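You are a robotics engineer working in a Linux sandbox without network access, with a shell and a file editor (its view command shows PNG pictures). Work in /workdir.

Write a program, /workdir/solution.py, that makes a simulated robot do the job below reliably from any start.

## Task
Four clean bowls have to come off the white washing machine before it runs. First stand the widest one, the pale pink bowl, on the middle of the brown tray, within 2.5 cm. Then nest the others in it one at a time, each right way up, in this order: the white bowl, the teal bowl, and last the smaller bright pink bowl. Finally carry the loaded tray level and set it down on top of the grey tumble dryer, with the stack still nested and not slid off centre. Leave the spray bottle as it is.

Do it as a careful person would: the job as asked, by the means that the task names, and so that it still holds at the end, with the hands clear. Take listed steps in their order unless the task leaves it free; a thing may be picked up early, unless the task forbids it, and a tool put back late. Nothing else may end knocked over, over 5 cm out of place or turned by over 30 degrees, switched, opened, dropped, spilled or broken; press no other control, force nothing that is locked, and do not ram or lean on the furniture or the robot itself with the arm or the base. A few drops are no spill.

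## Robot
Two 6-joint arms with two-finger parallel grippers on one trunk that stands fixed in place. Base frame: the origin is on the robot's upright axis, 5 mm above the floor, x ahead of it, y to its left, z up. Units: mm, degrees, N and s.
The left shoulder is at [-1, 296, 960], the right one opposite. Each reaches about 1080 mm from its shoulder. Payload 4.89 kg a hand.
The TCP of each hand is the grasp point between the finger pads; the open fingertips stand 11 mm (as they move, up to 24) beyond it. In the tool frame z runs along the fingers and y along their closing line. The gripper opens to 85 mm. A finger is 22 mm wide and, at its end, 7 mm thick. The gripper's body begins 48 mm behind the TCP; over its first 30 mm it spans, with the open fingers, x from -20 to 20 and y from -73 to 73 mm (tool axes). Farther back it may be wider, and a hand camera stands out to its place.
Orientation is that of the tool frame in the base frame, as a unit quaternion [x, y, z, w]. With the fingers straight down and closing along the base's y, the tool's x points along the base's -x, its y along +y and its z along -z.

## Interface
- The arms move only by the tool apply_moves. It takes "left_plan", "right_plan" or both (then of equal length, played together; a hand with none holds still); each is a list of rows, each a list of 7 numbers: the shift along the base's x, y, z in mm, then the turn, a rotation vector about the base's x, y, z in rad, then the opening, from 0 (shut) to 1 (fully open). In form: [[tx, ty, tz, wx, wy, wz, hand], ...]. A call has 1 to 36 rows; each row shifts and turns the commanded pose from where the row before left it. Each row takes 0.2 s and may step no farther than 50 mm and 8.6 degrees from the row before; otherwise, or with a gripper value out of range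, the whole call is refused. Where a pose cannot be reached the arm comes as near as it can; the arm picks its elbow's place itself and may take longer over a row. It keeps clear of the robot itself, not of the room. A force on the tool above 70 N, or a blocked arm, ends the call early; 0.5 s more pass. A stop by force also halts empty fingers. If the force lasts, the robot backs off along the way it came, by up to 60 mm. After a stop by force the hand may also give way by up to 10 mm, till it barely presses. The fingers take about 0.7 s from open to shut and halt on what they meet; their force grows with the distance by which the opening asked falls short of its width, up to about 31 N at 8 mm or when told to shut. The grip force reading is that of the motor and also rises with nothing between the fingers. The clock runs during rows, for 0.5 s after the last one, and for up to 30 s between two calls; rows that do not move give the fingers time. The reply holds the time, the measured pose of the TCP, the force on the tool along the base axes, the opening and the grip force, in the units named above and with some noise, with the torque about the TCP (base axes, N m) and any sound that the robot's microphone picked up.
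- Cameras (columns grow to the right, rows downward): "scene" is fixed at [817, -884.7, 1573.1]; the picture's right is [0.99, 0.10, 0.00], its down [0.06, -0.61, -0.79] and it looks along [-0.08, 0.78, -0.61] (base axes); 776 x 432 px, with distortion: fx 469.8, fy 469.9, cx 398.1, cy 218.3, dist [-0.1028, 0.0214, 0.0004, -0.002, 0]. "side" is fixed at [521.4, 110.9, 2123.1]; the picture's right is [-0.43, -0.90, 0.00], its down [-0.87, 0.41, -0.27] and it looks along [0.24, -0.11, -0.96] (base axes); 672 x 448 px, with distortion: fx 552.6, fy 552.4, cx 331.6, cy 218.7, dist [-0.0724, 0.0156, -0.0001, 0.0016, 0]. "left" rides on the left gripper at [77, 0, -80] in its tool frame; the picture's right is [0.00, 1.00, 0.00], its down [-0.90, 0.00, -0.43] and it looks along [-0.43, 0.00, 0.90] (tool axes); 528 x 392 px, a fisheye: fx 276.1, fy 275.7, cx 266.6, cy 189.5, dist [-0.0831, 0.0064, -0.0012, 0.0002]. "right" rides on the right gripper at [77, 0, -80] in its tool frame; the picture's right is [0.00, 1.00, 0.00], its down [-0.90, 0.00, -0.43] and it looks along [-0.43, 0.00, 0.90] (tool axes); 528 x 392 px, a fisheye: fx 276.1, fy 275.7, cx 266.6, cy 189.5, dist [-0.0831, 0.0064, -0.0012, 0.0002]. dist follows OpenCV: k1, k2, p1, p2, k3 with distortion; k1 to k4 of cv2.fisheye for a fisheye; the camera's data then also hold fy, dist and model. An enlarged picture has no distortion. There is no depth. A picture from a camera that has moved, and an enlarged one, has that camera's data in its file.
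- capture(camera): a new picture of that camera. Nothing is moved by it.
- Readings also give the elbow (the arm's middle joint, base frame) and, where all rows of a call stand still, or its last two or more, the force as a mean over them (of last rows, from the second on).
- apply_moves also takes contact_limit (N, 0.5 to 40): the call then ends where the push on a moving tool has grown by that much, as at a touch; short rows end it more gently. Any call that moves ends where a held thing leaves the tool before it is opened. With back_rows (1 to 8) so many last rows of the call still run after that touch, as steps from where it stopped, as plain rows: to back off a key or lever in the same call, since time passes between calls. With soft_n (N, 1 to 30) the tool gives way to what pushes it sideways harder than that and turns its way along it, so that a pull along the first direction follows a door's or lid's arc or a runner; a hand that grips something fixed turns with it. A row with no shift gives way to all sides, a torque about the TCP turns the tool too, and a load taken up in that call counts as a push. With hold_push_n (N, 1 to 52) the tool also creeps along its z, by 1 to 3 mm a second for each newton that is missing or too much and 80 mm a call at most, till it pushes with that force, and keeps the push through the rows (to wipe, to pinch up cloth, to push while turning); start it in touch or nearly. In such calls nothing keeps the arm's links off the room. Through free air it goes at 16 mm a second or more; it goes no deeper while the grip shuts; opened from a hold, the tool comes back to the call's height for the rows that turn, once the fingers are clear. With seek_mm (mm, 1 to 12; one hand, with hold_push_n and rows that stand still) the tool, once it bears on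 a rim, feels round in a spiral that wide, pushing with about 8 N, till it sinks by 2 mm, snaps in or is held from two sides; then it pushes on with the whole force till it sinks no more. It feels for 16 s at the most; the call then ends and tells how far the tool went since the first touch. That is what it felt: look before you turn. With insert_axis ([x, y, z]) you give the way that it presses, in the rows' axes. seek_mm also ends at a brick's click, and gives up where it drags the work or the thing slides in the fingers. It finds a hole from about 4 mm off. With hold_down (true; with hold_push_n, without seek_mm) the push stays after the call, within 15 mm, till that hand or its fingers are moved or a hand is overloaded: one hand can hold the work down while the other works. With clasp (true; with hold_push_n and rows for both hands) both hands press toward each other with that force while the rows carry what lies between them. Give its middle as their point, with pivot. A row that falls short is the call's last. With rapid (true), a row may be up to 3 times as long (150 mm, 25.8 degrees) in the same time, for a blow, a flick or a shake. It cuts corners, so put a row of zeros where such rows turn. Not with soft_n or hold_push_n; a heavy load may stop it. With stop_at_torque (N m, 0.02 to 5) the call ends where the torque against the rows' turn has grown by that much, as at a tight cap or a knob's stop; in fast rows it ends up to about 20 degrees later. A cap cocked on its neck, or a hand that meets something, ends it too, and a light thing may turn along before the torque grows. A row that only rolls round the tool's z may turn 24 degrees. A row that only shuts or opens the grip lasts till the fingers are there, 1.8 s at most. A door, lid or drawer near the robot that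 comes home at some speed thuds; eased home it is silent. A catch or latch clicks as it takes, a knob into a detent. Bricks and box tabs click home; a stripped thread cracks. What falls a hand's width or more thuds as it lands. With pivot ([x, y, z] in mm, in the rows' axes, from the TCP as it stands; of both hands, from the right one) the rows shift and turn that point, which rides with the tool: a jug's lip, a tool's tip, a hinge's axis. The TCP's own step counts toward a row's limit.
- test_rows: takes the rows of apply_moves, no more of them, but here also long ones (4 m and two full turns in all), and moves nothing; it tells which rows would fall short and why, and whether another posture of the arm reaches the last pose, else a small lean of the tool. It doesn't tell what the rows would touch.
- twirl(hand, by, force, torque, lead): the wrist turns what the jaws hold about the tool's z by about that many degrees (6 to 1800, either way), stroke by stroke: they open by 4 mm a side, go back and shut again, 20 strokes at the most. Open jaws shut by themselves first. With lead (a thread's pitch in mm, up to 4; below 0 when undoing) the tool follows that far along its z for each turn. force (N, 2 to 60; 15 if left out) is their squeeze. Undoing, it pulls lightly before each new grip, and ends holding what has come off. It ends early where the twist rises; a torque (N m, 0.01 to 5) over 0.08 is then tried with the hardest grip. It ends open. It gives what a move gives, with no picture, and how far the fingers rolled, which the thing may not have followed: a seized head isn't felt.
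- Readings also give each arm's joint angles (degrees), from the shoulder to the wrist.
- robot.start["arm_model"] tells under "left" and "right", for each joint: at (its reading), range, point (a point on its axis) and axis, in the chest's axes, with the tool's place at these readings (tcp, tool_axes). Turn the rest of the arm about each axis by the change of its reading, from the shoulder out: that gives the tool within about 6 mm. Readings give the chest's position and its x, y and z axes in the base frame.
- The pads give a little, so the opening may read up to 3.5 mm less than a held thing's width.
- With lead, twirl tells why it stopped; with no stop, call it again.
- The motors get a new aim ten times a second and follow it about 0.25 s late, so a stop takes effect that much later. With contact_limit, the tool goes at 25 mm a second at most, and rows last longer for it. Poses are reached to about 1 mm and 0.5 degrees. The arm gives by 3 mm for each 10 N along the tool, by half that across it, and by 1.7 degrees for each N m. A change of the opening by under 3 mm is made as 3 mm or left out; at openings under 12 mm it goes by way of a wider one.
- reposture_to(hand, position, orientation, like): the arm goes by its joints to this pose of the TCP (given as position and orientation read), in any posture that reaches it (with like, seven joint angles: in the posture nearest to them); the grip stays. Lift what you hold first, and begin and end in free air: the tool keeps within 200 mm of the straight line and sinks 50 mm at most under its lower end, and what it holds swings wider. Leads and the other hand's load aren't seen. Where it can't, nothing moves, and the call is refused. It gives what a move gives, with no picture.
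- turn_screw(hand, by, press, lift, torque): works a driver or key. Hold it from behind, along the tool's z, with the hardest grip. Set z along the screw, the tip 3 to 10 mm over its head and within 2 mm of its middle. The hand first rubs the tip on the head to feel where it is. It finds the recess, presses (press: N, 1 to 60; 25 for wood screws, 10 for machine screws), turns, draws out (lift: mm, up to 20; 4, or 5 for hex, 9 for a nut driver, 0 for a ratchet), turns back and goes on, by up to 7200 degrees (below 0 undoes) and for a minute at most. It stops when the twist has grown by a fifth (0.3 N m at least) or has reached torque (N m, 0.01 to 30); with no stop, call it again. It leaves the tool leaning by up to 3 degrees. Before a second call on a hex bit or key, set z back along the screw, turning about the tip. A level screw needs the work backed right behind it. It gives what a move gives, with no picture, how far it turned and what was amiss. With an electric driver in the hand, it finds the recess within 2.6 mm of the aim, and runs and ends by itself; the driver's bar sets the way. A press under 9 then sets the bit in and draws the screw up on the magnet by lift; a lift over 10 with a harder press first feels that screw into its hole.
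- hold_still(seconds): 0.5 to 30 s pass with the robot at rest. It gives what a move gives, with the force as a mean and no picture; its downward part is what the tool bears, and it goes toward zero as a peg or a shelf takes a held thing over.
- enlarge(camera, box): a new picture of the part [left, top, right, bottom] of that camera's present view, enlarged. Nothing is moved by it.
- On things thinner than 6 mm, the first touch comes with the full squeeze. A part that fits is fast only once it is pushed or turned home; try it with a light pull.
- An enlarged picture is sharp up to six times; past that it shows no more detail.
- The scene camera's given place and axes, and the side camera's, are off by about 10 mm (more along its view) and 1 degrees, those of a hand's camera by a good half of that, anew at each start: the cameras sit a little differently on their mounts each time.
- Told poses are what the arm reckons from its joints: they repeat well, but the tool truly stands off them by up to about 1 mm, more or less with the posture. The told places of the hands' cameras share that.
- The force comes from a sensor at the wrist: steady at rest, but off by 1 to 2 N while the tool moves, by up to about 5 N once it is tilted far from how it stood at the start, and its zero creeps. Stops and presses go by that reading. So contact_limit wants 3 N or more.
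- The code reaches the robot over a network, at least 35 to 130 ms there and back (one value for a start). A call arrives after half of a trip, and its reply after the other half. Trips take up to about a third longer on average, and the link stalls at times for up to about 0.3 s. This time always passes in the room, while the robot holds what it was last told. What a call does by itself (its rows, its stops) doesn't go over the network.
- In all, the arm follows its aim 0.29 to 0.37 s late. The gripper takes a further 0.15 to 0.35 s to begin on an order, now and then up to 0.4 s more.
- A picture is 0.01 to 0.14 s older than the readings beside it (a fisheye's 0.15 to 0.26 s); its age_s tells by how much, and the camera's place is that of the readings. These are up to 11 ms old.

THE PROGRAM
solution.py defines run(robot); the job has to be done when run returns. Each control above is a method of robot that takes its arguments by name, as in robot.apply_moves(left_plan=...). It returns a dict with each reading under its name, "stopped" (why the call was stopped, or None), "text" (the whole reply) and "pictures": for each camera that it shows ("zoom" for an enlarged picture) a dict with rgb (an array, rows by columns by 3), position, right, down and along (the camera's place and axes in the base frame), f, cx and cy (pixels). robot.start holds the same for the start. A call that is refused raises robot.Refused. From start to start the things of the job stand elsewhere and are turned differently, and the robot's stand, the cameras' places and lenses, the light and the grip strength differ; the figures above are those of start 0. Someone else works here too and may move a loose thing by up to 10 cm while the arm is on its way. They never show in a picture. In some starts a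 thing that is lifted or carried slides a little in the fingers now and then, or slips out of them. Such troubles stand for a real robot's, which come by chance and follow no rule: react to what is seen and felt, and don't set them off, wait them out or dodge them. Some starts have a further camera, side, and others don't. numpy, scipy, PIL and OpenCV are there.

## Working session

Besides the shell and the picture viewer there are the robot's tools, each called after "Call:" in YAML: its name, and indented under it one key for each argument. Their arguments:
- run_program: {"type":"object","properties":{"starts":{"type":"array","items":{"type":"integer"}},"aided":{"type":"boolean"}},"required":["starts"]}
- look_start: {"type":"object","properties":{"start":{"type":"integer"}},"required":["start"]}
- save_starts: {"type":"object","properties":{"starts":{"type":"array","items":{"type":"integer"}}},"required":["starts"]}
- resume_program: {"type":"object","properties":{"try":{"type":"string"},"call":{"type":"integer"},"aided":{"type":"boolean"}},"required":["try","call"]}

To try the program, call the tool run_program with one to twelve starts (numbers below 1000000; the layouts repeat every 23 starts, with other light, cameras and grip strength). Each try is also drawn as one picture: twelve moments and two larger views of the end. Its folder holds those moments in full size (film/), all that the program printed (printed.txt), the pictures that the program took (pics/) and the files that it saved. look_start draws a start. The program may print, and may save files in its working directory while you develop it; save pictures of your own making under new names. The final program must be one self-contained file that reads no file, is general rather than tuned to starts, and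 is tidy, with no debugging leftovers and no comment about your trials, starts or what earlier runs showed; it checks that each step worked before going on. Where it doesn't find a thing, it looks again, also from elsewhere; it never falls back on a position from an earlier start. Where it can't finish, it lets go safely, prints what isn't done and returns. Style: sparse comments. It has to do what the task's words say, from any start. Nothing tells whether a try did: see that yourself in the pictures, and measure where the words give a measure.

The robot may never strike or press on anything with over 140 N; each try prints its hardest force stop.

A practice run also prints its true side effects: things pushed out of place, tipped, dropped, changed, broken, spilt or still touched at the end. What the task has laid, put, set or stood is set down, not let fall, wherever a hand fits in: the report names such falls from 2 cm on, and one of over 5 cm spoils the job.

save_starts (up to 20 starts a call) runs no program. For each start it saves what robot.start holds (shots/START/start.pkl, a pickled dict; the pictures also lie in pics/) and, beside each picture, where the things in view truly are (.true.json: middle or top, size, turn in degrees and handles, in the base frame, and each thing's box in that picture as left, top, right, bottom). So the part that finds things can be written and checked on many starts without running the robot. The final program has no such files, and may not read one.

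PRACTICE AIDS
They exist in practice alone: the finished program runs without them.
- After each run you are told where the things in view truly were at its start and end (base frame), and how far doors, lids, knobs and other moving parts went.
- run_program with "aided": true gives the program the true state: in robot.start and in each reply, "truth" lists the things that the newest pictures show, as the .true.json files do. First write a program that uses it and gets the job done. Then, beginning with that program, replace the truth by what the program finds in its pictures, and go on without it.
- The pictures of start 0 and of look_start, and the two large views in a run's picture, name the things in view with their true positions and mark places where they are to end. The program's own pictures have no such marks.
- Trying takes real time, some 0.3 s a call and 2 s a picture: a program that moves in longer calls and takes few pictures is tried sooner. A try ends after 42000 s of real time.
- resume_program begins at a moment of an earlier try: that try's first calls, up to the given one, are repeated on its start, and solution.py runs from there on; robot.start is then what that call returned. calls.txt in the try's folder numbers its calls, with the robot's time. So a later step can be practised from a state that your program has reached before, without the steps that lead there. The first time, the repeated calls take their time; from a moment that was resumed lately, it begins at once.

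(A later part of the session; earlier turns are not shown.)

View /workdir/runs/023_start51/film.png

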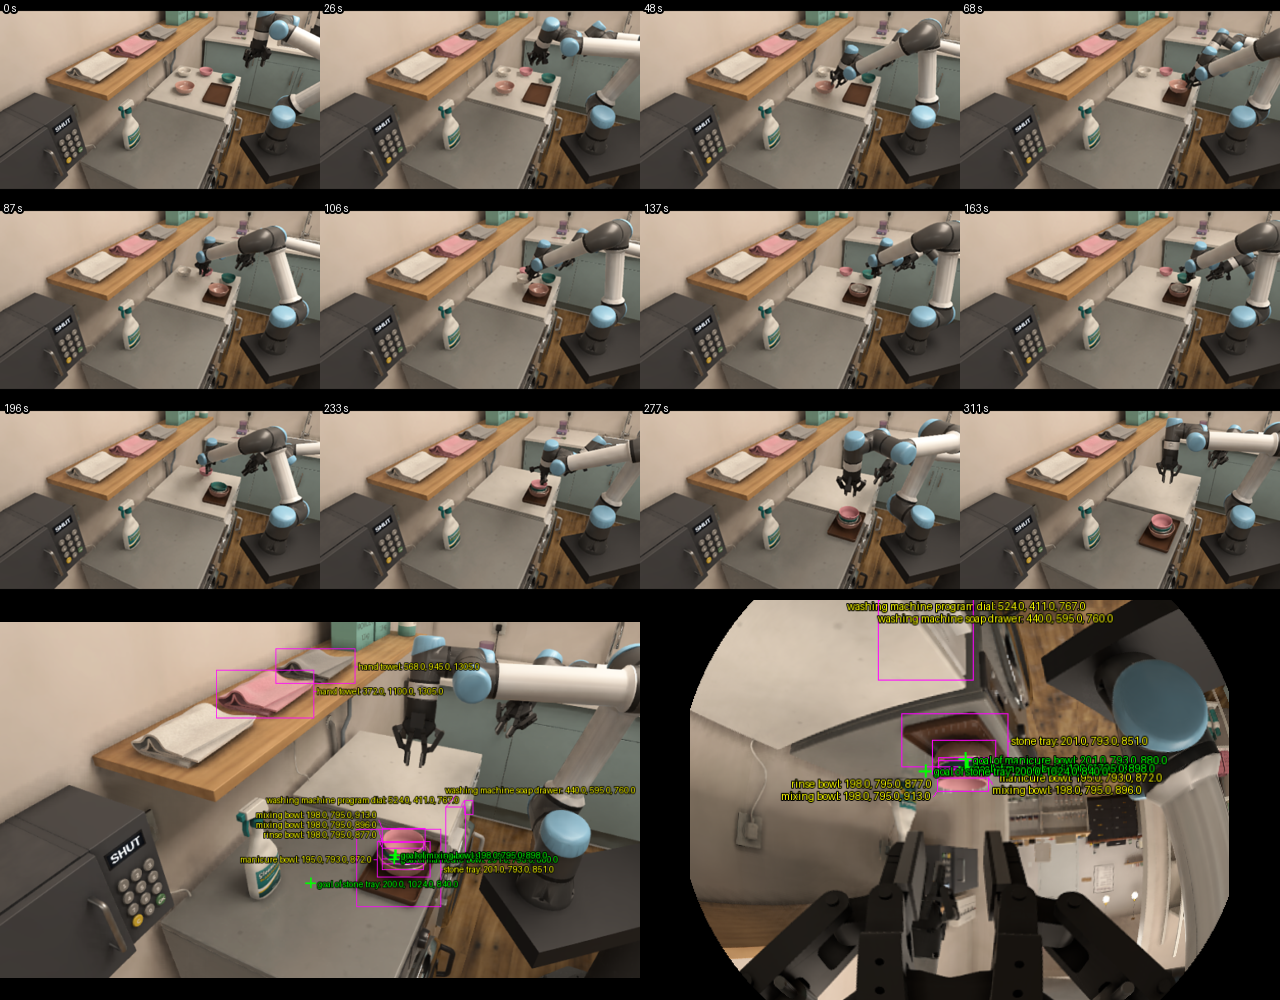

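```bash
cd /workdir && cat build.sh && wc -l src/*.py && cat src/1_geometry.py src/2_arm.py
```

```text
cd /workdir; cat src/1_*.py src/2_*.py src/3_*.py src/4_*.py src/4x_*.py src/5_*.py src/6_*.py > core.py; if [ -n "$1" ]; then cat core.py "$@" > solution.py; else cp core.py solution.py; fi
  227 src/1_geometry.py
  108 src/2_arm.py
  261 src/3_vision.py
  224 src/4_rig.py
  135 src/4x_look.py
  293 src/5_plan.py
  283 src/6_job.py
 1531 total
"""Nest four bowls on a tray and carry the tray to the tumble dryer with both hands.

Lengths are in mm, angles in radians, poses 4 x 4 matrices in the base frame.
"""

from copy import copy
from dataclasses import dataclass
from functools import partial
from itertools import product, takewhile

import cv2
import numpy as np
from scipy.sparse.csgraph import dijkstra
from scipy.spatial.distance import cdist
from scipy.spatial.transform import Rotation

DEG = np.pi / 180
UP = np.array([0.0, 0.0, 1.0])
HANDS = ("left", "right")
OTHER = {"left": "right", "right": "left"}
RNG = np.random.default_rng(0)

# Furniture as (low corner, high corner) in the room frame, which is found in the pictures:
# origin in the middle of the dryer's top, x toward the wall, y to the left.
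DRYER = np.array([[-287.0, -301.0, -850.0], [280.0, 299.0, 0.0]])
WASHER = np.array([[-271.0, -937.0, -850.0], [279.0, -342.0, 0.0]])
SHELF = np.array([[10.0, -932.0, 425.0], [312.0, 297.0, 450.0]])
FLOOR = np.array([[-750.0, -950.0, -850.0], [-420.0, 300.0, -850.0]])
FURNITURE = np.array([
    [[-292, -940, -850], [312, 300, 0]],      # both machines
    [[-370, -940, -850], [0, 300, -45]],      # their controls and doors
    [[5, -940, 422], [312, 305, 700]],        # the shelf with its things
    [[285, -2000, -850], [900, 2000, 1500]],  # the wall with its fittings
    [[-20, 310, 100], [312, 900, 700]],       # the safe beside the shelf
], float)

BOTTLE_HEIGHT = 285.0
TRAY_HALF = np.array([130.0, 80.0])
TRAY_CORNERS = np.array([[1, 1, 0], [-1, 1, 0], [-1, -1, 0], [1, -1, 0]]) * [*TRAY_HALF, 0]
TRAY_HEIGHT, TRAY_FLOOR, TRAY_WALL = 22.0, 4.0, 3.0
TRAY_BOX = np.array([[*-TRAY_HALF, 0], [*TRAY_HALF, TRAY_HEIGHT]])

# Tints are the logs of red/green, of blue/green and of green, against the washer's white.
WASHER_TINT, DRYER_TINT, PANEL_TINT = (0.0, 0.0, 0.0), (0.0, 0.0, -0.43), (0.07, -0.04, -1.35)
TRAY_TINT, SHELF_TINT, FLOOR_TINT = (0.30, -0.22, -1.0), (0.20, -0.32, -0.27), (0.19, -0.26, -0.74)


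@dataclass(frozen=True)
class Bowl:
    """A bowl's pose is the middle of its rim, with z out of its mouth."""

    name: str
    radius: float
    height: float
    wall: float
    flare: float  # lean of the wall from upright
    depth: float  # how far the fingers may reach down the wall and still let it nest
    rise: float   # height of its rim, once in place, over the pose of what it stands in
    tint: tuple

    @property
    def rings(self):
        """Radius and depth below the rim of circles on the outside, from the lip to the foot."""
        shape = np.array([[1, 0.017], [0.895, 0.49], [0.85, 0.59], [0.765, 0.71], [0.64, 0.82], [0.45, 1]])
        shape[1:, 0] -= self.flare - 18 * DEG
        return shape * [self.radius, self.height]

    def hull(self, margin):
        radii, depths = self.rings.T[..., None, None]
        return ((radii + margin) * heading(np.arange(0, 360, 15) * DEG) - depths * UP).reshape(-1, 3)


BOWLS = (
    Bowl("pale pink bowl", 70.0, 56.5, 4.3, 20 * DEG, 18.0, 60.5, (0.23, -0.05, -0.30)),
    Bowl("white bowl", 55.0, 51.0, 6.1, 18 * DEG, 13.0, 1.5, (0.01, -0.01, 0.0)),
    Bowl("teal bowl", 55.0, 51.0, 5.5, 18 * DEG, 13.0, 17.0, (-0.48, -0.04, -0.47)),
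    Bowl("bright pink bowl", 55.0, 51.0, 5.5, 18 * DEG, 13.0, 17.0, (0.34, 0.10, -0.36)),
)


class Unfinished(Exception):
    """The job cannot be carried on."""


# ---------------------------------------------------------------- geometry

def length(v):
    return np.linalg.norm(v, axis=-1)


def unit(v):
    return v / (length(v)[..., None] + 1e-12)


def vector(x, y, z):
    return np.stack(np.broadcast_arrays(x, y, z), axis=-1).astype(float)


def heading(angle):
    return vector(np.cos(angle), np.sin(angle), 0.0)


def bearing(v):
    return np.arctan2(v[..., 1], v[..., 0])


def wrap(angle):
    return (angle + np.pi) % (2 * np.pi) - np.pi


def grid(*axes):
    return np.stack(np.meshgrid(*axes, indexing="ij"), axis=-1).reshape(-1, len(axes)).astype(float)


def apart(a, b):
    """Distance seen from above."""
    return length((a - b)[..., :2])


def ranked(costs):
    """Indices of the finite costs, the least first."""
    order = np.argsort(costs)
    return order[np.isfinite(costs[order])]


def pose_of(position, axes=np.eye(3)):
    position = np.asarray(position, float)
    pose = np.zeros(np.broadcast_shapes(position.shape[:-1], axes.shape[:-2]) + (4, 4))
    pose[..., :3, :3], pose[..., :3, 3], pose[..., 3, 3] = axes, position, 1.0
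    return pose


def place(pose):
    return pose[..., :3, 3]


def yaw_of(pose):
    return bearing(pose[..., :3, 0])


def tilt_of(pose):
    return np.arccos(np.clip(pose[..., 2, 2], -1, 1))


def rotation(rotvec):
    rotvec = np.asarray(rotvec, float)
    return Rotation.from_rotvec(rotvec.reshape(-1, 3)).as_matrix().reshape(rotvec.shape + (3,))


def shift(x, y, z):
    return pose_of(vector(x, y, z))


def turn(x, y, z):
    return pose_of(np.zeros(3), rotation(vector(x, y, z)))


def level_pose(state):
    """Pose from (x, y, z, yaw)."""
    state = np.asarray(state, float)
    return pose_of(state[..., :3], rotation(state[..., 3:] * UP))


def free_pose(state):
    """Pose from a shift and a rotation vector."""
    return pose_of(state[..., :3], rotation(state[..., 3:]))


def righted(pose):
    """The pose turned upright by the shortest way."""
    return pose_of(place(pose), rotation(unit(np.cross(pose[:3, 2], UP)) * tilt_of(pose)) @ pose[:3, :3])


def inverse(pose):
    return np.linalg.inv(pose)


def apply(pose, points):
    return points @ np.swapaxes(pose[..., :3, :3], -1, -2) + place(pose)[..., None, :]


def difference(a, b):
    """The shift and the rotation vector that lead from pose a to pose b."""
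    return np.r_[place(b) - place(a), Rotation.from_matrix(b[:3, :3] @ a[:3, :3].T).as_rotvec()]


def line(a, b, count=8):
    steps = np.linspace(0, 1, count)[:, None] * difference(a, b)
    return pose_of(place(a) + steps[:, :3], rotation(steps[:, 3:]) @ a[:3, :3])


def signed_gap(excess):
    return length(np.maximum(excess, 0)) + np.minimum(excess.max(axis=-1), 0)


def box_gap(points, box):
    return signed_gap(np.maximum(box[0] - points, points - box[1]))


def find_route(start, goal, nodes, is_free, step):
    """Finely spaced states from start to goal, by way of some of the nodes, or None."""
    def between(a, b):
        return np.linspace(a, b, int(np.abs((b - a) / step).max()) + 2)[1:]

    if is_free(between(start, goal)).all():
        return [between(start, goal)]
    nodes = np.vstack([start, goal, nodes[is_free(nodes)][:160]])
    cost = cdist(nodes / step, nodes / step) + 4.0
    passed = set()
    for _ in range(900):
        parents = dijkstra(cost, indices=0, return_predecessors=True)[1]
        if parents[1] < 0:
            break
        chain = [1]
        while chain[0] != 0:
            chain.insert(0, parents[chain[0]])
        legs = list(zip(chain, chain[1:]))
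        for a, b in set(legs) - passed:
            if is_free(between(nodes[a], nodes[b])).all():
                passed.add((a, b))
            else:
                cost[a, b] = cost[b, a] = np.inf
        if passed.issuperset(legs):
            return [between(nodes[a], nodes[b]) for a, b in legs]
    return None


# ---------------------------------------------------------------- arm model

TIP = 24.2  # fingertips beyond the TCP at small openings
FULL_OPENING, TRAVEL_OPENING, RELEASE_OPENING = 85.0, 28.0, 13.0
TRUNK = np.array([[[-90, -540, 0], [175, 540, 805]], [[-110, -70, 0], [30, 70, 1900]]], float)


def gripper_balls(opening):
    """Balls (x, y, z, radius) in the tool frame that cover the fingers and their links."""
    half, back = opening / 2, 13 * (opening / FULL_OPENING) ** 3
    one = np.array([[5, half + 3, 18 - back, 6], [-5, half + 3, 18 - back, 6],
                    [0, half + 4, 2 - back, 12], [0, half + 17, -22 - back, 17],
                    [0, 0.7 * half + 34, -42 - back, 15], [0, 0.2 * half + 51, -64 - back, 15]])
    return np.vstack([one, one * [1, -1, 1, 1]])


def gripper_links(opening):
    """Corners of the palm and of the two broad inner links, as the hand's own camera sees them."""
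    half, back = opening / 2, 13 * (opening / FULL_OPENING) ** 3
    link = np.vstack([grid((-20, 20), (half + 6, half + 25), [-24 - back]), grid((-20, 20), (0, 30), [-80])])
    return grid((-20, 22), (-35, 35), (-80, -56)), link, link * [1, -1, 1]


class Arm:
    """Kinematics of one arm with its elbow up.

    A posture is the heading of the arm's plane, the upper arm's lean from upright, the elbow's
    bend, the wrist link's lean from upright, and the last two joints.
    """

    UPPER, FORE, OFFSET, WRIST, TOOL = 425.0, 392.0, 134.0, 100.0, 242.0
    PALM = np.array([[0, 0, -72, 32], [0, 0, -105, 40], [0, 0, -150, 42], [0, 0, -195, 42],
                     [0, 0, -240, 46], [0, 0, -265, 46], [80, 0, -92, 28], [50, 0, -125, 22]], float)
    NEAR_BODY, HAND = slice(0, 19), slice(-16, None)

    def __init__(self, hand, start):
        self.base = np.add(start["arm_model"][hand]["point"][0], start["chest position"])
        self.inward = 1.0 if hand == "right" else -1.0

    def solve(self, pose):
        x, z = pose[..., :3, 0], pose[..., :3, 2]
        wrist = place(pose) - self.TOOL * z - self.base
        swing = np.arcsin(np.minimum(self.OFFSET / length(wrist[..., :2]), 1))
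        plane = bearing(wrist) - self.inward * swing
        ahead, left = heading(plane), heading(plane + np.pi / 2)
        link = unit(np.cross(z, left))
        end = wrist - self.WRIST * link
        out, up = (end * ahead).sum(-1), end[..., 2]
        cosine = (out ** 2 + up ** 2 - self.UPPER ** 2 - self.FORE ** 2) / (2 * self.UPPER * self.FORE)
        bend = np.arccos(np.clip(cosine, -1, 1)) * (swing < 1.0)
        lean = np.arctan2(out, up) - np.arctan2(self.FORE * np.sin(bend), self.UPPER + self.FORE * np.cos(bend))
        nod = np.arctan2((link * ahead).sum(-1), link[..., 2])
        sway = np.arccos(np.clip(self.inward * (z * left).sum(-1), -1, 1))
        roll = np.arctan2(-(x * np.cross(z, link)).sum(-1), -(x * link).sum(-1))
        return np.stack([plane, lean, bend, nod, sway, roll], axis=-1)

    @staticmethod
    def slack(posture):
        """Angle left before the nearest joint limit or singular posture; negative if past it."""
        plane, lean, bend, nod, sway, roll = np.moveaxis(posture / DEG, -1, 0)
        wrist = lean + bend + 90 - nod
        return DEG * np.min([160 - abs(plane), lean + 40, 108 - lean, bend - 12, 156 - bend, wrist + 55,
                             265 - wrist, 68 - abs(sway - 90), 168 - abs(roll)], axis=0)

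    def skeleton(self, posture):
        plane, lean, bend, nod, sway, roll = np.moveaxis(posture[..., None], -2, 0)
        ahead, left = heading(plane[..., 0]), heading(plane[..., 0] + np.pi / 2)
        side = self.inward * left
        elbow = self.base + self.UPPER * (np.sin(lean) * ahead + np.cos(lean) * UP)
        end = elbow + self.FORE * (np.sin(lean + bend) * ahead + np.cos(lean + bend) * UP)
        link = np.sin(nod) * ahead + np.cos(nod) * UP
        z = np.cos(sway) * side + np.sin(sway) * np.cross(left, link)
        x = -np.cos(roll) * link - np.sin(roll) * np.cross(z, link)
        tcp = end + self.OFFSET * side + self.WRIST * link + self.TOOL * z
        return elbow, end, side, link, pose_of(tcp, np.stack([x, np.cross(z, x), z], axis=-1))

    def tool(self, posture):
        return self.skeleton(posture)[-1]

    def balls(self, posture, opening=TRAVEL_OPENING):
        """Centres and radii of balls that cover the arm and its hand."""
        elbow, end, side, link, tool = self.skeleton(posture)
        wrist = end + self.OFFSET * side
        parts = [(self.base + 0 * side, 75), (self.base + 140 * side, 75)]
        parts += [(self.base + k / 7 * (elbow - self.base) + 138 * side, 54) for k in range(1, 7)]
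        parts += [(elbow + k * side, 66) for k in (145, 75, 10)]
        parts += [(elbow + k / 9 * (end - elbow) + 7 * side, 44) for k in range(1, 9)]
        parts += [(end + k * side, 48) for k in (-15, 35, 85)]
        parts += [(wrist + k * link, 47) for k in (-22, 15, 55)]
        hand = np.vstack([self.PALM, gripper_balls(opening)])
        centres = np.concatenate([np.stack([c for c, _ in parts], axis=-2), apply(tool, hand[:, :3])], axis=-2)
        return centres, np.r_[[r for _, r in parts], hand[:, 3]]

    def own_gap(self, balls):
        centres, radii = balls
        gap = balls_gap((centres[..., :self.NEAR_BODY.stop - 2, :], radii[:self.NEAR_BODY.stop - 2]),
                        (centres[..., self.HAND, :], radii[self.HAND]))
        for box in TRUNK:
            gap = np.minimum(gap, (box_gap(centres, box) - radii).min(axis=-1))
        return gap


def balls_gap(a, b):
    squares = (a[0] ** 2).sum(-1)[..., :, None] + (b[0] ** 2).sum(-1)[..., None, :]
    distance = np.sqrt(np.maximum(squares - 2 * a[0] @ np.swapaxes(b[0], -1, -2), 0))
    return (distance - a[1][:, None] - b[1]).min(axis=(-1, -2))
```

```bash
cd /workdir && cat src/3_vision.py
```

```text
# ---------------------------------------------------------------- vision

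# Straight edges of a wide open finger pad in the tool frame, with y counted from its face.
PAD_EDGES = np.array([
    [[-10.94, 0, -24], [-10.94, 0, -10]], [[-10.94, 0, -10], [-10.94, 0, 4]], [[-6, 0, 11], [6, 0, 11]],
    [[10.94, 1.58, -25], [10.94, 1.58, 5]], [[10.94, 6.63, -25], [10.94, 6.63, 5]],
    [[10.94, 2, -26.42], [10.94, 6.2, -26.42]], [[-10.94, 0.3, -26.42], [-10.94, 2.5, -26.42]]])
FINE = (3, 2, 2, 1.4, 1.4, 1, 1, 0.7, 0.7)  # blurs in mm
UNSEEN = 0.3  # edge support granted to a point that a picture cannot show


class View:
    """A picture in log colours with its camera, and a mask of what the robot leaves in sight."""

    def __init__(self, picture, camera=None):
        self.lens, self.camera = picture, camera
        axes = np.column_stack([picture["right"], picture["down"], picture["along"]])
        self.pose = pose_of(picture["position"], axes)
        self.tones = {0: np.log(np.asarray(picture["rgb"], np.float32) + 10)}
        self.white = np.percentile(self.tones[0], 90, axis=(0, 1))
        self.clear = np.ones(self.tones[0].shape[:2], np.uint8)
        if picture.get("model") == "fisheye":
            lit = (cv2.GaussianBlur(self.tones[0], (0, 0), 2).max(axis=2) > np.log(20)).astype(np.uint8)
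            self.clear[:] = 0
            cv2.fillConvexPoly(self.clear, cv2.convexHull(cv2.findNonZero(lit)), 1)
        self.clear = cv2.erode(self.clear, np.ones((13, 13), np.uint8), borderValue=0)

    def project(self, points):
        x, y, z = np.moveaxis((points - place(self.pose)) @ self.pose[:3, :3], -1, 0)
        k = self.lens.get("dist")
        if self.lens.get("model") == "fisheye":
            r = np.hypot(x, y) + 1e-9
            angle = np.minimum(np.arctan2(r, z), 1.6)
            scale = angle * np.polyval([*k[::-1], 1], angle ** 2) / r
            u, v = x * scale, y * scale
        else:
            z = np.maximum(z, np.hypot(x, y) / (20 if k is None else 1.5) + 1e-6)
            u, v = x / z, y / z
            if k is not None:
                r2 = u * u + v * v
                scale = np.polyval([k[4], k[1], k[0], 1], r2) + 2 * (k[2] * v + k[3] * u)
                u, v = u * scale + k[3] * r2, v * scale + k[2] * r2
        f = self.lens["f"]
        return np.stack([f * u + self.lens["cx"], self.lens.get("fy", f) * v + self.lens["cy"]], axis=-1)

    def hide(self, points):
        outline = cv2.convexHull(np.round(self.project(points)).astype(np.int32))
        cv2.fillConvexPoly(self.clear, outline, 0)

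    def hide_balls(self, centres, radii):
        shell = unit(grid(*[(-1, -0.4, 0.4, 1)] * 3))
        for centre, radius in zip(centres, radii):
            if (centre - place(self.pose)) @ self.pose[:3, 2] > radius:
                self.hide(centre + radius * shell)

    @staticmethod
    def read(image, pixels):
        flat = pixels.reshape(-1, 2).astype(np.float32)
        rows = np.pad(flat, ((0, -len(flat) % 1024), (0, 0))).reshape(-1, 1024, 2)
        values = cv2.remap(image, rows, None, cv2.INTER_LINEAR, borderMode=cv2.BORDER_REPLICATE)
        return values.reshape((-1,) + image.shape[2:])[:len(flat)].reshape(pixels.shape[:-1] + image.shape[2:])

    def tint_at(self, pixels, blur):
        if blur not in self.tones:
            self.tones[blur] = cv2.GaussianBlur(self.tones[0], (0, 0), 0.7 * blur)
        r, g, b = np.moveaxis(self.read(self.tones[blur], pixels) - self.white, -1, 0)
        return np.stack([r - g, b - g, g], axis=-1)

    def tint(self, points, blur=1):
        pixels = self.project(points)
        return self.tint_at(pixels, blur), self.read(self.clear, pixels) > 0

    def sides(self, poses, points, tangents, blur):
        """Tints to the left and right of a thing's directed edge, and where it is in sight."""
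        pixels = self.project(apply(poses, points))
        left = blur * unit(self.project(apply(poses, points + tangents)) - pixels)[..., ::-1] * [1, -1]
        return self.tint_at(pixels + left, blur), self.tint_at(pixels - left, blur), self.read(self.clear, pixels) > 0

    def pixels_for(self, size, poses):
        pixels = size * self.lens["f"] / np.median(length(place(poses) - place(self.pose)))
        return np.clip(2 ** (np.round(2 * np.log2(pixels)) / 2), 1, 16)

    def edge(self, poses, points, tangents, blur):
        """How clearly an edge runs this way through the points, the tint to its left, and where it is in sight."""
        pixels = self.project(apply(poses, points))
        along = blur * unit(self.project(apply(poses, points + tangents)) - pixels)
        left = along[..., ::-1] * [1, -1]
        a, b, c, d = (self.tint_at(pixels + i * left + k * along, blur) for i, k in product((1, -1), (1.2, -1.2)))
        contrast = np.maximum(length(a + b - c - d) - 2 * length(a - b + c - d) - 0.01, 0)
        return contrast / (contrast + 0.08), (a + b) / 2, self.read(self.clear, pixels) > 0

    def balance(self, room):
        """Take the washer's top as white."""
        pixels = self.project(apply(room, grid(*np.linspace(WASHER[0] + 25, WASHER[1] - 25, 30).T[:2], [0])))
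        tones = self.read(self.tones[0], pixels)[self.read(self.clear, pixels) > 0]
        tones = tones[(np.ptp(tones - self.white, axis=1) < 0.16) & (tones[:, 1] > self.white[1] - 0.5)]
        if len(tones) > 40:
            self.white = np.median(tones[tones[:, 1] >= np.median(tones[:, 1])], axis=0)


def likeness(tint, wanted, shade=0.5):
    """0 to 1: how well a tint passes for the wanted one, paler, deeper or shaded."""
    hue = np.array(wanted[:2])
    strength = np.clip(tint[..., :2] @ hue / (hue @ hue + 1e-9), 0.75, 1.6)
    miss = length(tint[..., :2] - strength[..., None] * hue) / (0.05 + 0.1 * length(hue))
    return np.exp(-0.5 * (miss ** 2 + ((tint[..., 2] - wanted[2]) / shade) ** 2))


def edge_strength(left, right, typical=0.12):
    contrast = length((left - right) * [1.5, 1.5, 1])
    return contrast / (contrast + typical)


def support(values, seen):
    return np.where(seen, values, UNSEEN).mean(axis=-1)


def fit(score, guess, spread, blurs, pivot=np.eye(4), size=200):
    """Maximise score(poses, blur) near the guess by the cross-entropy method, from coarse to fine.

    The spread is a shift and a turn in degrees along the axes of the pivot, a pose in the thing's frame.
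    """
    spread = np.multiply(spread, [1, 1, 1, DEG, DEG, DEG])
    basis = np.diag(spread)[spread > 0]
    mean, shape = np.zeros(len(basis)), np.eye(len(basis))
    for blur in blurs:
        draws = RNG.standard_normal((size, len(mean))) @ np.linalg.cholesky(shape).T
        poses = guess @ pivot @ free_pose((mean + draws) @ basis) @ inverse(pivot)
        best = draws[np.argsort(0.002 * length(mean + draws) ** 2 - score(poses, blur))[:size // 10]]
        mean = mean + best.mean(axis=0)
        shape = 0.15 * shape + 0.8 * best.T @ best / len(best)
    return guess @ pivot @ free_pose(mean @ basis) @ inverse(pivot)


def best_fit(score, guesses, spread, blurs, **options):
    found = np.array([fit(score, guess, spread, blurs, **options) for guess in guesses])
    return found[score(found, blurs[-1]).argmax()]


def shortlist(score, poses, blur, count, spacing):
    """The poses that score best, no two of them too near each other."""
    scores = np.concatenate([score(part, blur) for part in np.array_split(poses, len(poses) // 1500 + 1)])
    chosen = []
    while len(chosen) < count and np.isfinite(scores.max()):
        chosen.append(poses[scores.argmax()])
        scores[length(place(poses) - place(chosen[-1])) < spacing] = -np.inf
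    return chosen


def pad_score(views, opening, tools, blur):
    """How well a picture of each of the two finger pads fits the tool poses."""
    points = np.linspace(PAD_EDGES[:, 0], PAD_EDGES[:, 1], 12 if blur < 2 else 5, axis=1) + [0, opening / 2, 0]
    tangents = np.broadcast_to(unit(np.diff(PAD_EDGES, axis=1)), points.shape)
    score = 1.0
    for view, mirror in zip(views, ([1, -1, 1], [1, 1, 1])):
        left, right, _ = view.sides(tools, points.reshape(-1, 3) * mirror, tangents.reshape(-1, 3) * mirror, blur)
        dark = np.clip(-np.minimum(left[..., 2], right[..., 2]) / 0.3, 0, 1)
        score = score * np.sqrt((edge_strength(left, right, 0.3) * dark).mean(axis=-1))
    return score


def border(box, count=14):
    """Points and tangents anticlockwise round the top of a box."""
    (x0, y0, _), (x1, y1, z) = box
    corners = np.array([[x0, y0, z], [x1, y0, z], [x1, y1, z], [x0, y1, z], [x0, y0, z]])
    points = np.linspace(corners[:-1], corners[1:], count + 2, axis=1)[:, 1:-1]
    return points.reshape(-1, 3), np.repeat(unit(np.diff(corners, axis=0)), count, axis=0)


def spots_on(box):
    return grid(*np.linspace(box[0] + 40, box[1] - 40, 5).T[:2], [box[1, 2]])


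def room_score(views, rooms, blur):
    """How well the colours of the furniture fit and, unless the blur is None, its edges."""
    tops = (WASHER, WASHER_TINT), (DRYER, DRYER_TINT)
    landmarks = [(spots_on(box), tint, 0.25) for box, tint in (*tops, (SHELF, SHELF_TINT), (FLOOR, FLOOR_TINT))]
    landmarks.append((grid([DRYER[0, 0] - 5], np.linspace(-270, 270, 10), (-50, -100)), PANEL_TINT, 0.4))
    total = 0.0
    for view in views:
        for spots, tint, weight in landmarks:
            found, seen = view.tint(apply(rooms, spots), 2)
            seen &= place(view.pose)[2] > spots[0, 2] - FLOOR[1, 2]
            total += weight * support(likeness(found, tint, 0.27), seen)
        for box, tint in tops if blur else ():
            top, beyond, seen = view.sides(rooms, *border(box), blur)
            total += 0.5 * support(edge_strength(top, beyond) * likeness(top, tint), seen)
    return total / len(views)


def search_room(views):
    """The room frame, roughly, or None."""
    score = partial(room_score, views)
    ahead, left, yaw = grid(np.arange(350, 1300, 70), np.arange(-700, 1400, 70), np.arange(-88, 89, 8) * DEG).T
    guesses = shortlist(score, turn(0, 0, yaw) @ shift(ahead, left, -FLOOR[1, 2]), None, 16, 130)
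    rough = np.array([fit(score, guess, (50, 50, 0, 0, 0, 6), [8] * 5, size=100) for guess in guesses])
    guesses = shortlist(score, rough, 8, 4, 1)
    for view in views:
        view.balance(guesses[0])
    room = best_fit(score, guesses * 2, (70, 70, 0, 0, 0, 8), [8] * 9 + [4] * 3, pivot=shift(0, -320, 0))
    return room if score(room[None], 8)[0] > 0.72 else None


def bowl_evidence(bowl, nested, view, poses, blur):
    """Support for the outline, the two edges of the rim and the colour, each with where it is in sight."""
    count = 24 if blur > 2 else 56
    blur = view.pixels_for(blur, poses)
    angles = np.linspace(0, 2 * np.pi, count, endpoint=False)
    out, along = heading(angles), heading(angles + np.pi / 2)
    eye = apply(inverse(poses), place(view.pose)[None])
    # The outline is the hull of the body's rings as they appear in the plane of the rim.
    radii, depths = bowl.rings[:1 if nested else None].T
    scale = np.abs(eye[..., 2] / (eye[..., 2] + depths + 1e-6))
    reach = ((1 - scale)[..., None] * (eye @ out.T) + (scale * radii)[..., None]).argmax(axis=1)
    outline = radii[reach, None] * out - depths[reach, None] * UP
    strength, inside, seen = view.edge(poses, outline, np.sign(eye[..., 2:]) * along, blur)
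    evidence = [(strength * (0.6 + 0.4 * likeness(inside, bowl.tint, 1.0)), seen)]
    for ring in (bowl.radius * out - 0.9 * UP, (bowl.radius - 1.9) * out + 0.9 * UP):
        evidence.append(view.edge(poses, ring, along, blur)[::2])
    mouth, seen = view.tint(apply(poses, bowl.radius * out * np.resize([0.88, 0.6, 0.88, 0.3], count)[:, None]))
    evidence.append((likeness(mouth, bowl.tint, 0.9), seen))
    return [(values, seen & (unit(eye)[..., 2] > 0.22)) for values, seen in evidence]


def tray_evidence(view, poses, blur):
    """Support for the outline of the sides and of the ends and for the colour, each with where it is in sight."""
    points, tangents = border(TRAY_BOX + [[1.2, 1.2, 0], [-1.2, -1.2, -2.2]], 6 if blur > 4 else 12)
    out = np.cross(tangents, UP)
    foot = (points - 1.8 * out) * [1, 1, 0.08]
    sight = apply(inverse(poses), place(view.pose)[None]) - points
    outline = np.where(((sight * out).sum(-1) > 0.1 * sight[..., 2])[..., None], foot, points)
    inside, beyond, seen = view.sides(poses, outline, tangents, view.pixels_for(blur, poses))
    browner = np.maximum((inside - beyond) @ [1.0, -1.0, -0.35], 0)
    browner /= browner + 0.15
    ends = out[:, 0] != 0
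    floor, floor_seen = view.tint(apply(poses, points * [0.88, 0.82, 0.7]))
    return [(browner[:, ~ends], seen[:, ~ends]), (browner[:, ends], seen[:, ends]),
            (likeness(floor, TRAY_TINT, 0.8), floor_seen)]


def mean_support(evidence, views, poses, blur):
    return np.mean([support(*part) for view in views for part in evidence(view, poses, blur)], axis=0)


def appraise(evidence, views, pose):
    """For each kind of evidence: the support where it is in sight, and how many whole views that amounts to."""
    parts = [np.concatenate(part, axis=-1) for part in zip(*(evidence(view, pose[None], FINE[-1]) for view in views))]
    return np.array([[(values * seen).sum() / max(seen.sum(), 1), seen.mean() * len(views)] for values, seen in parts]).T


def bare_dryer(views, room):
    """Cells of the dryer's top, and which of them some picture shows to be bare."""
    cells = grid(*[np.arange(low + 45, high - 35, 20) for low, high in DRYER.T[:2]], [0])
    bare = np.zeros(len(cells), bool)
    for view in views:
        tint, seen = view.tint(apply(room, cells)[:, None] + grid(*[np.linspace(-16, 16, 5)] * 2, [0]))
        grey = (likeness(tint, DRYER_TINT, 0.35) > 0.4) & seen
        bare |= grey.all(axis=1) & (np.ptp(tint[..., 2], axis=1) < 0.17)
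    return cells, bare
```

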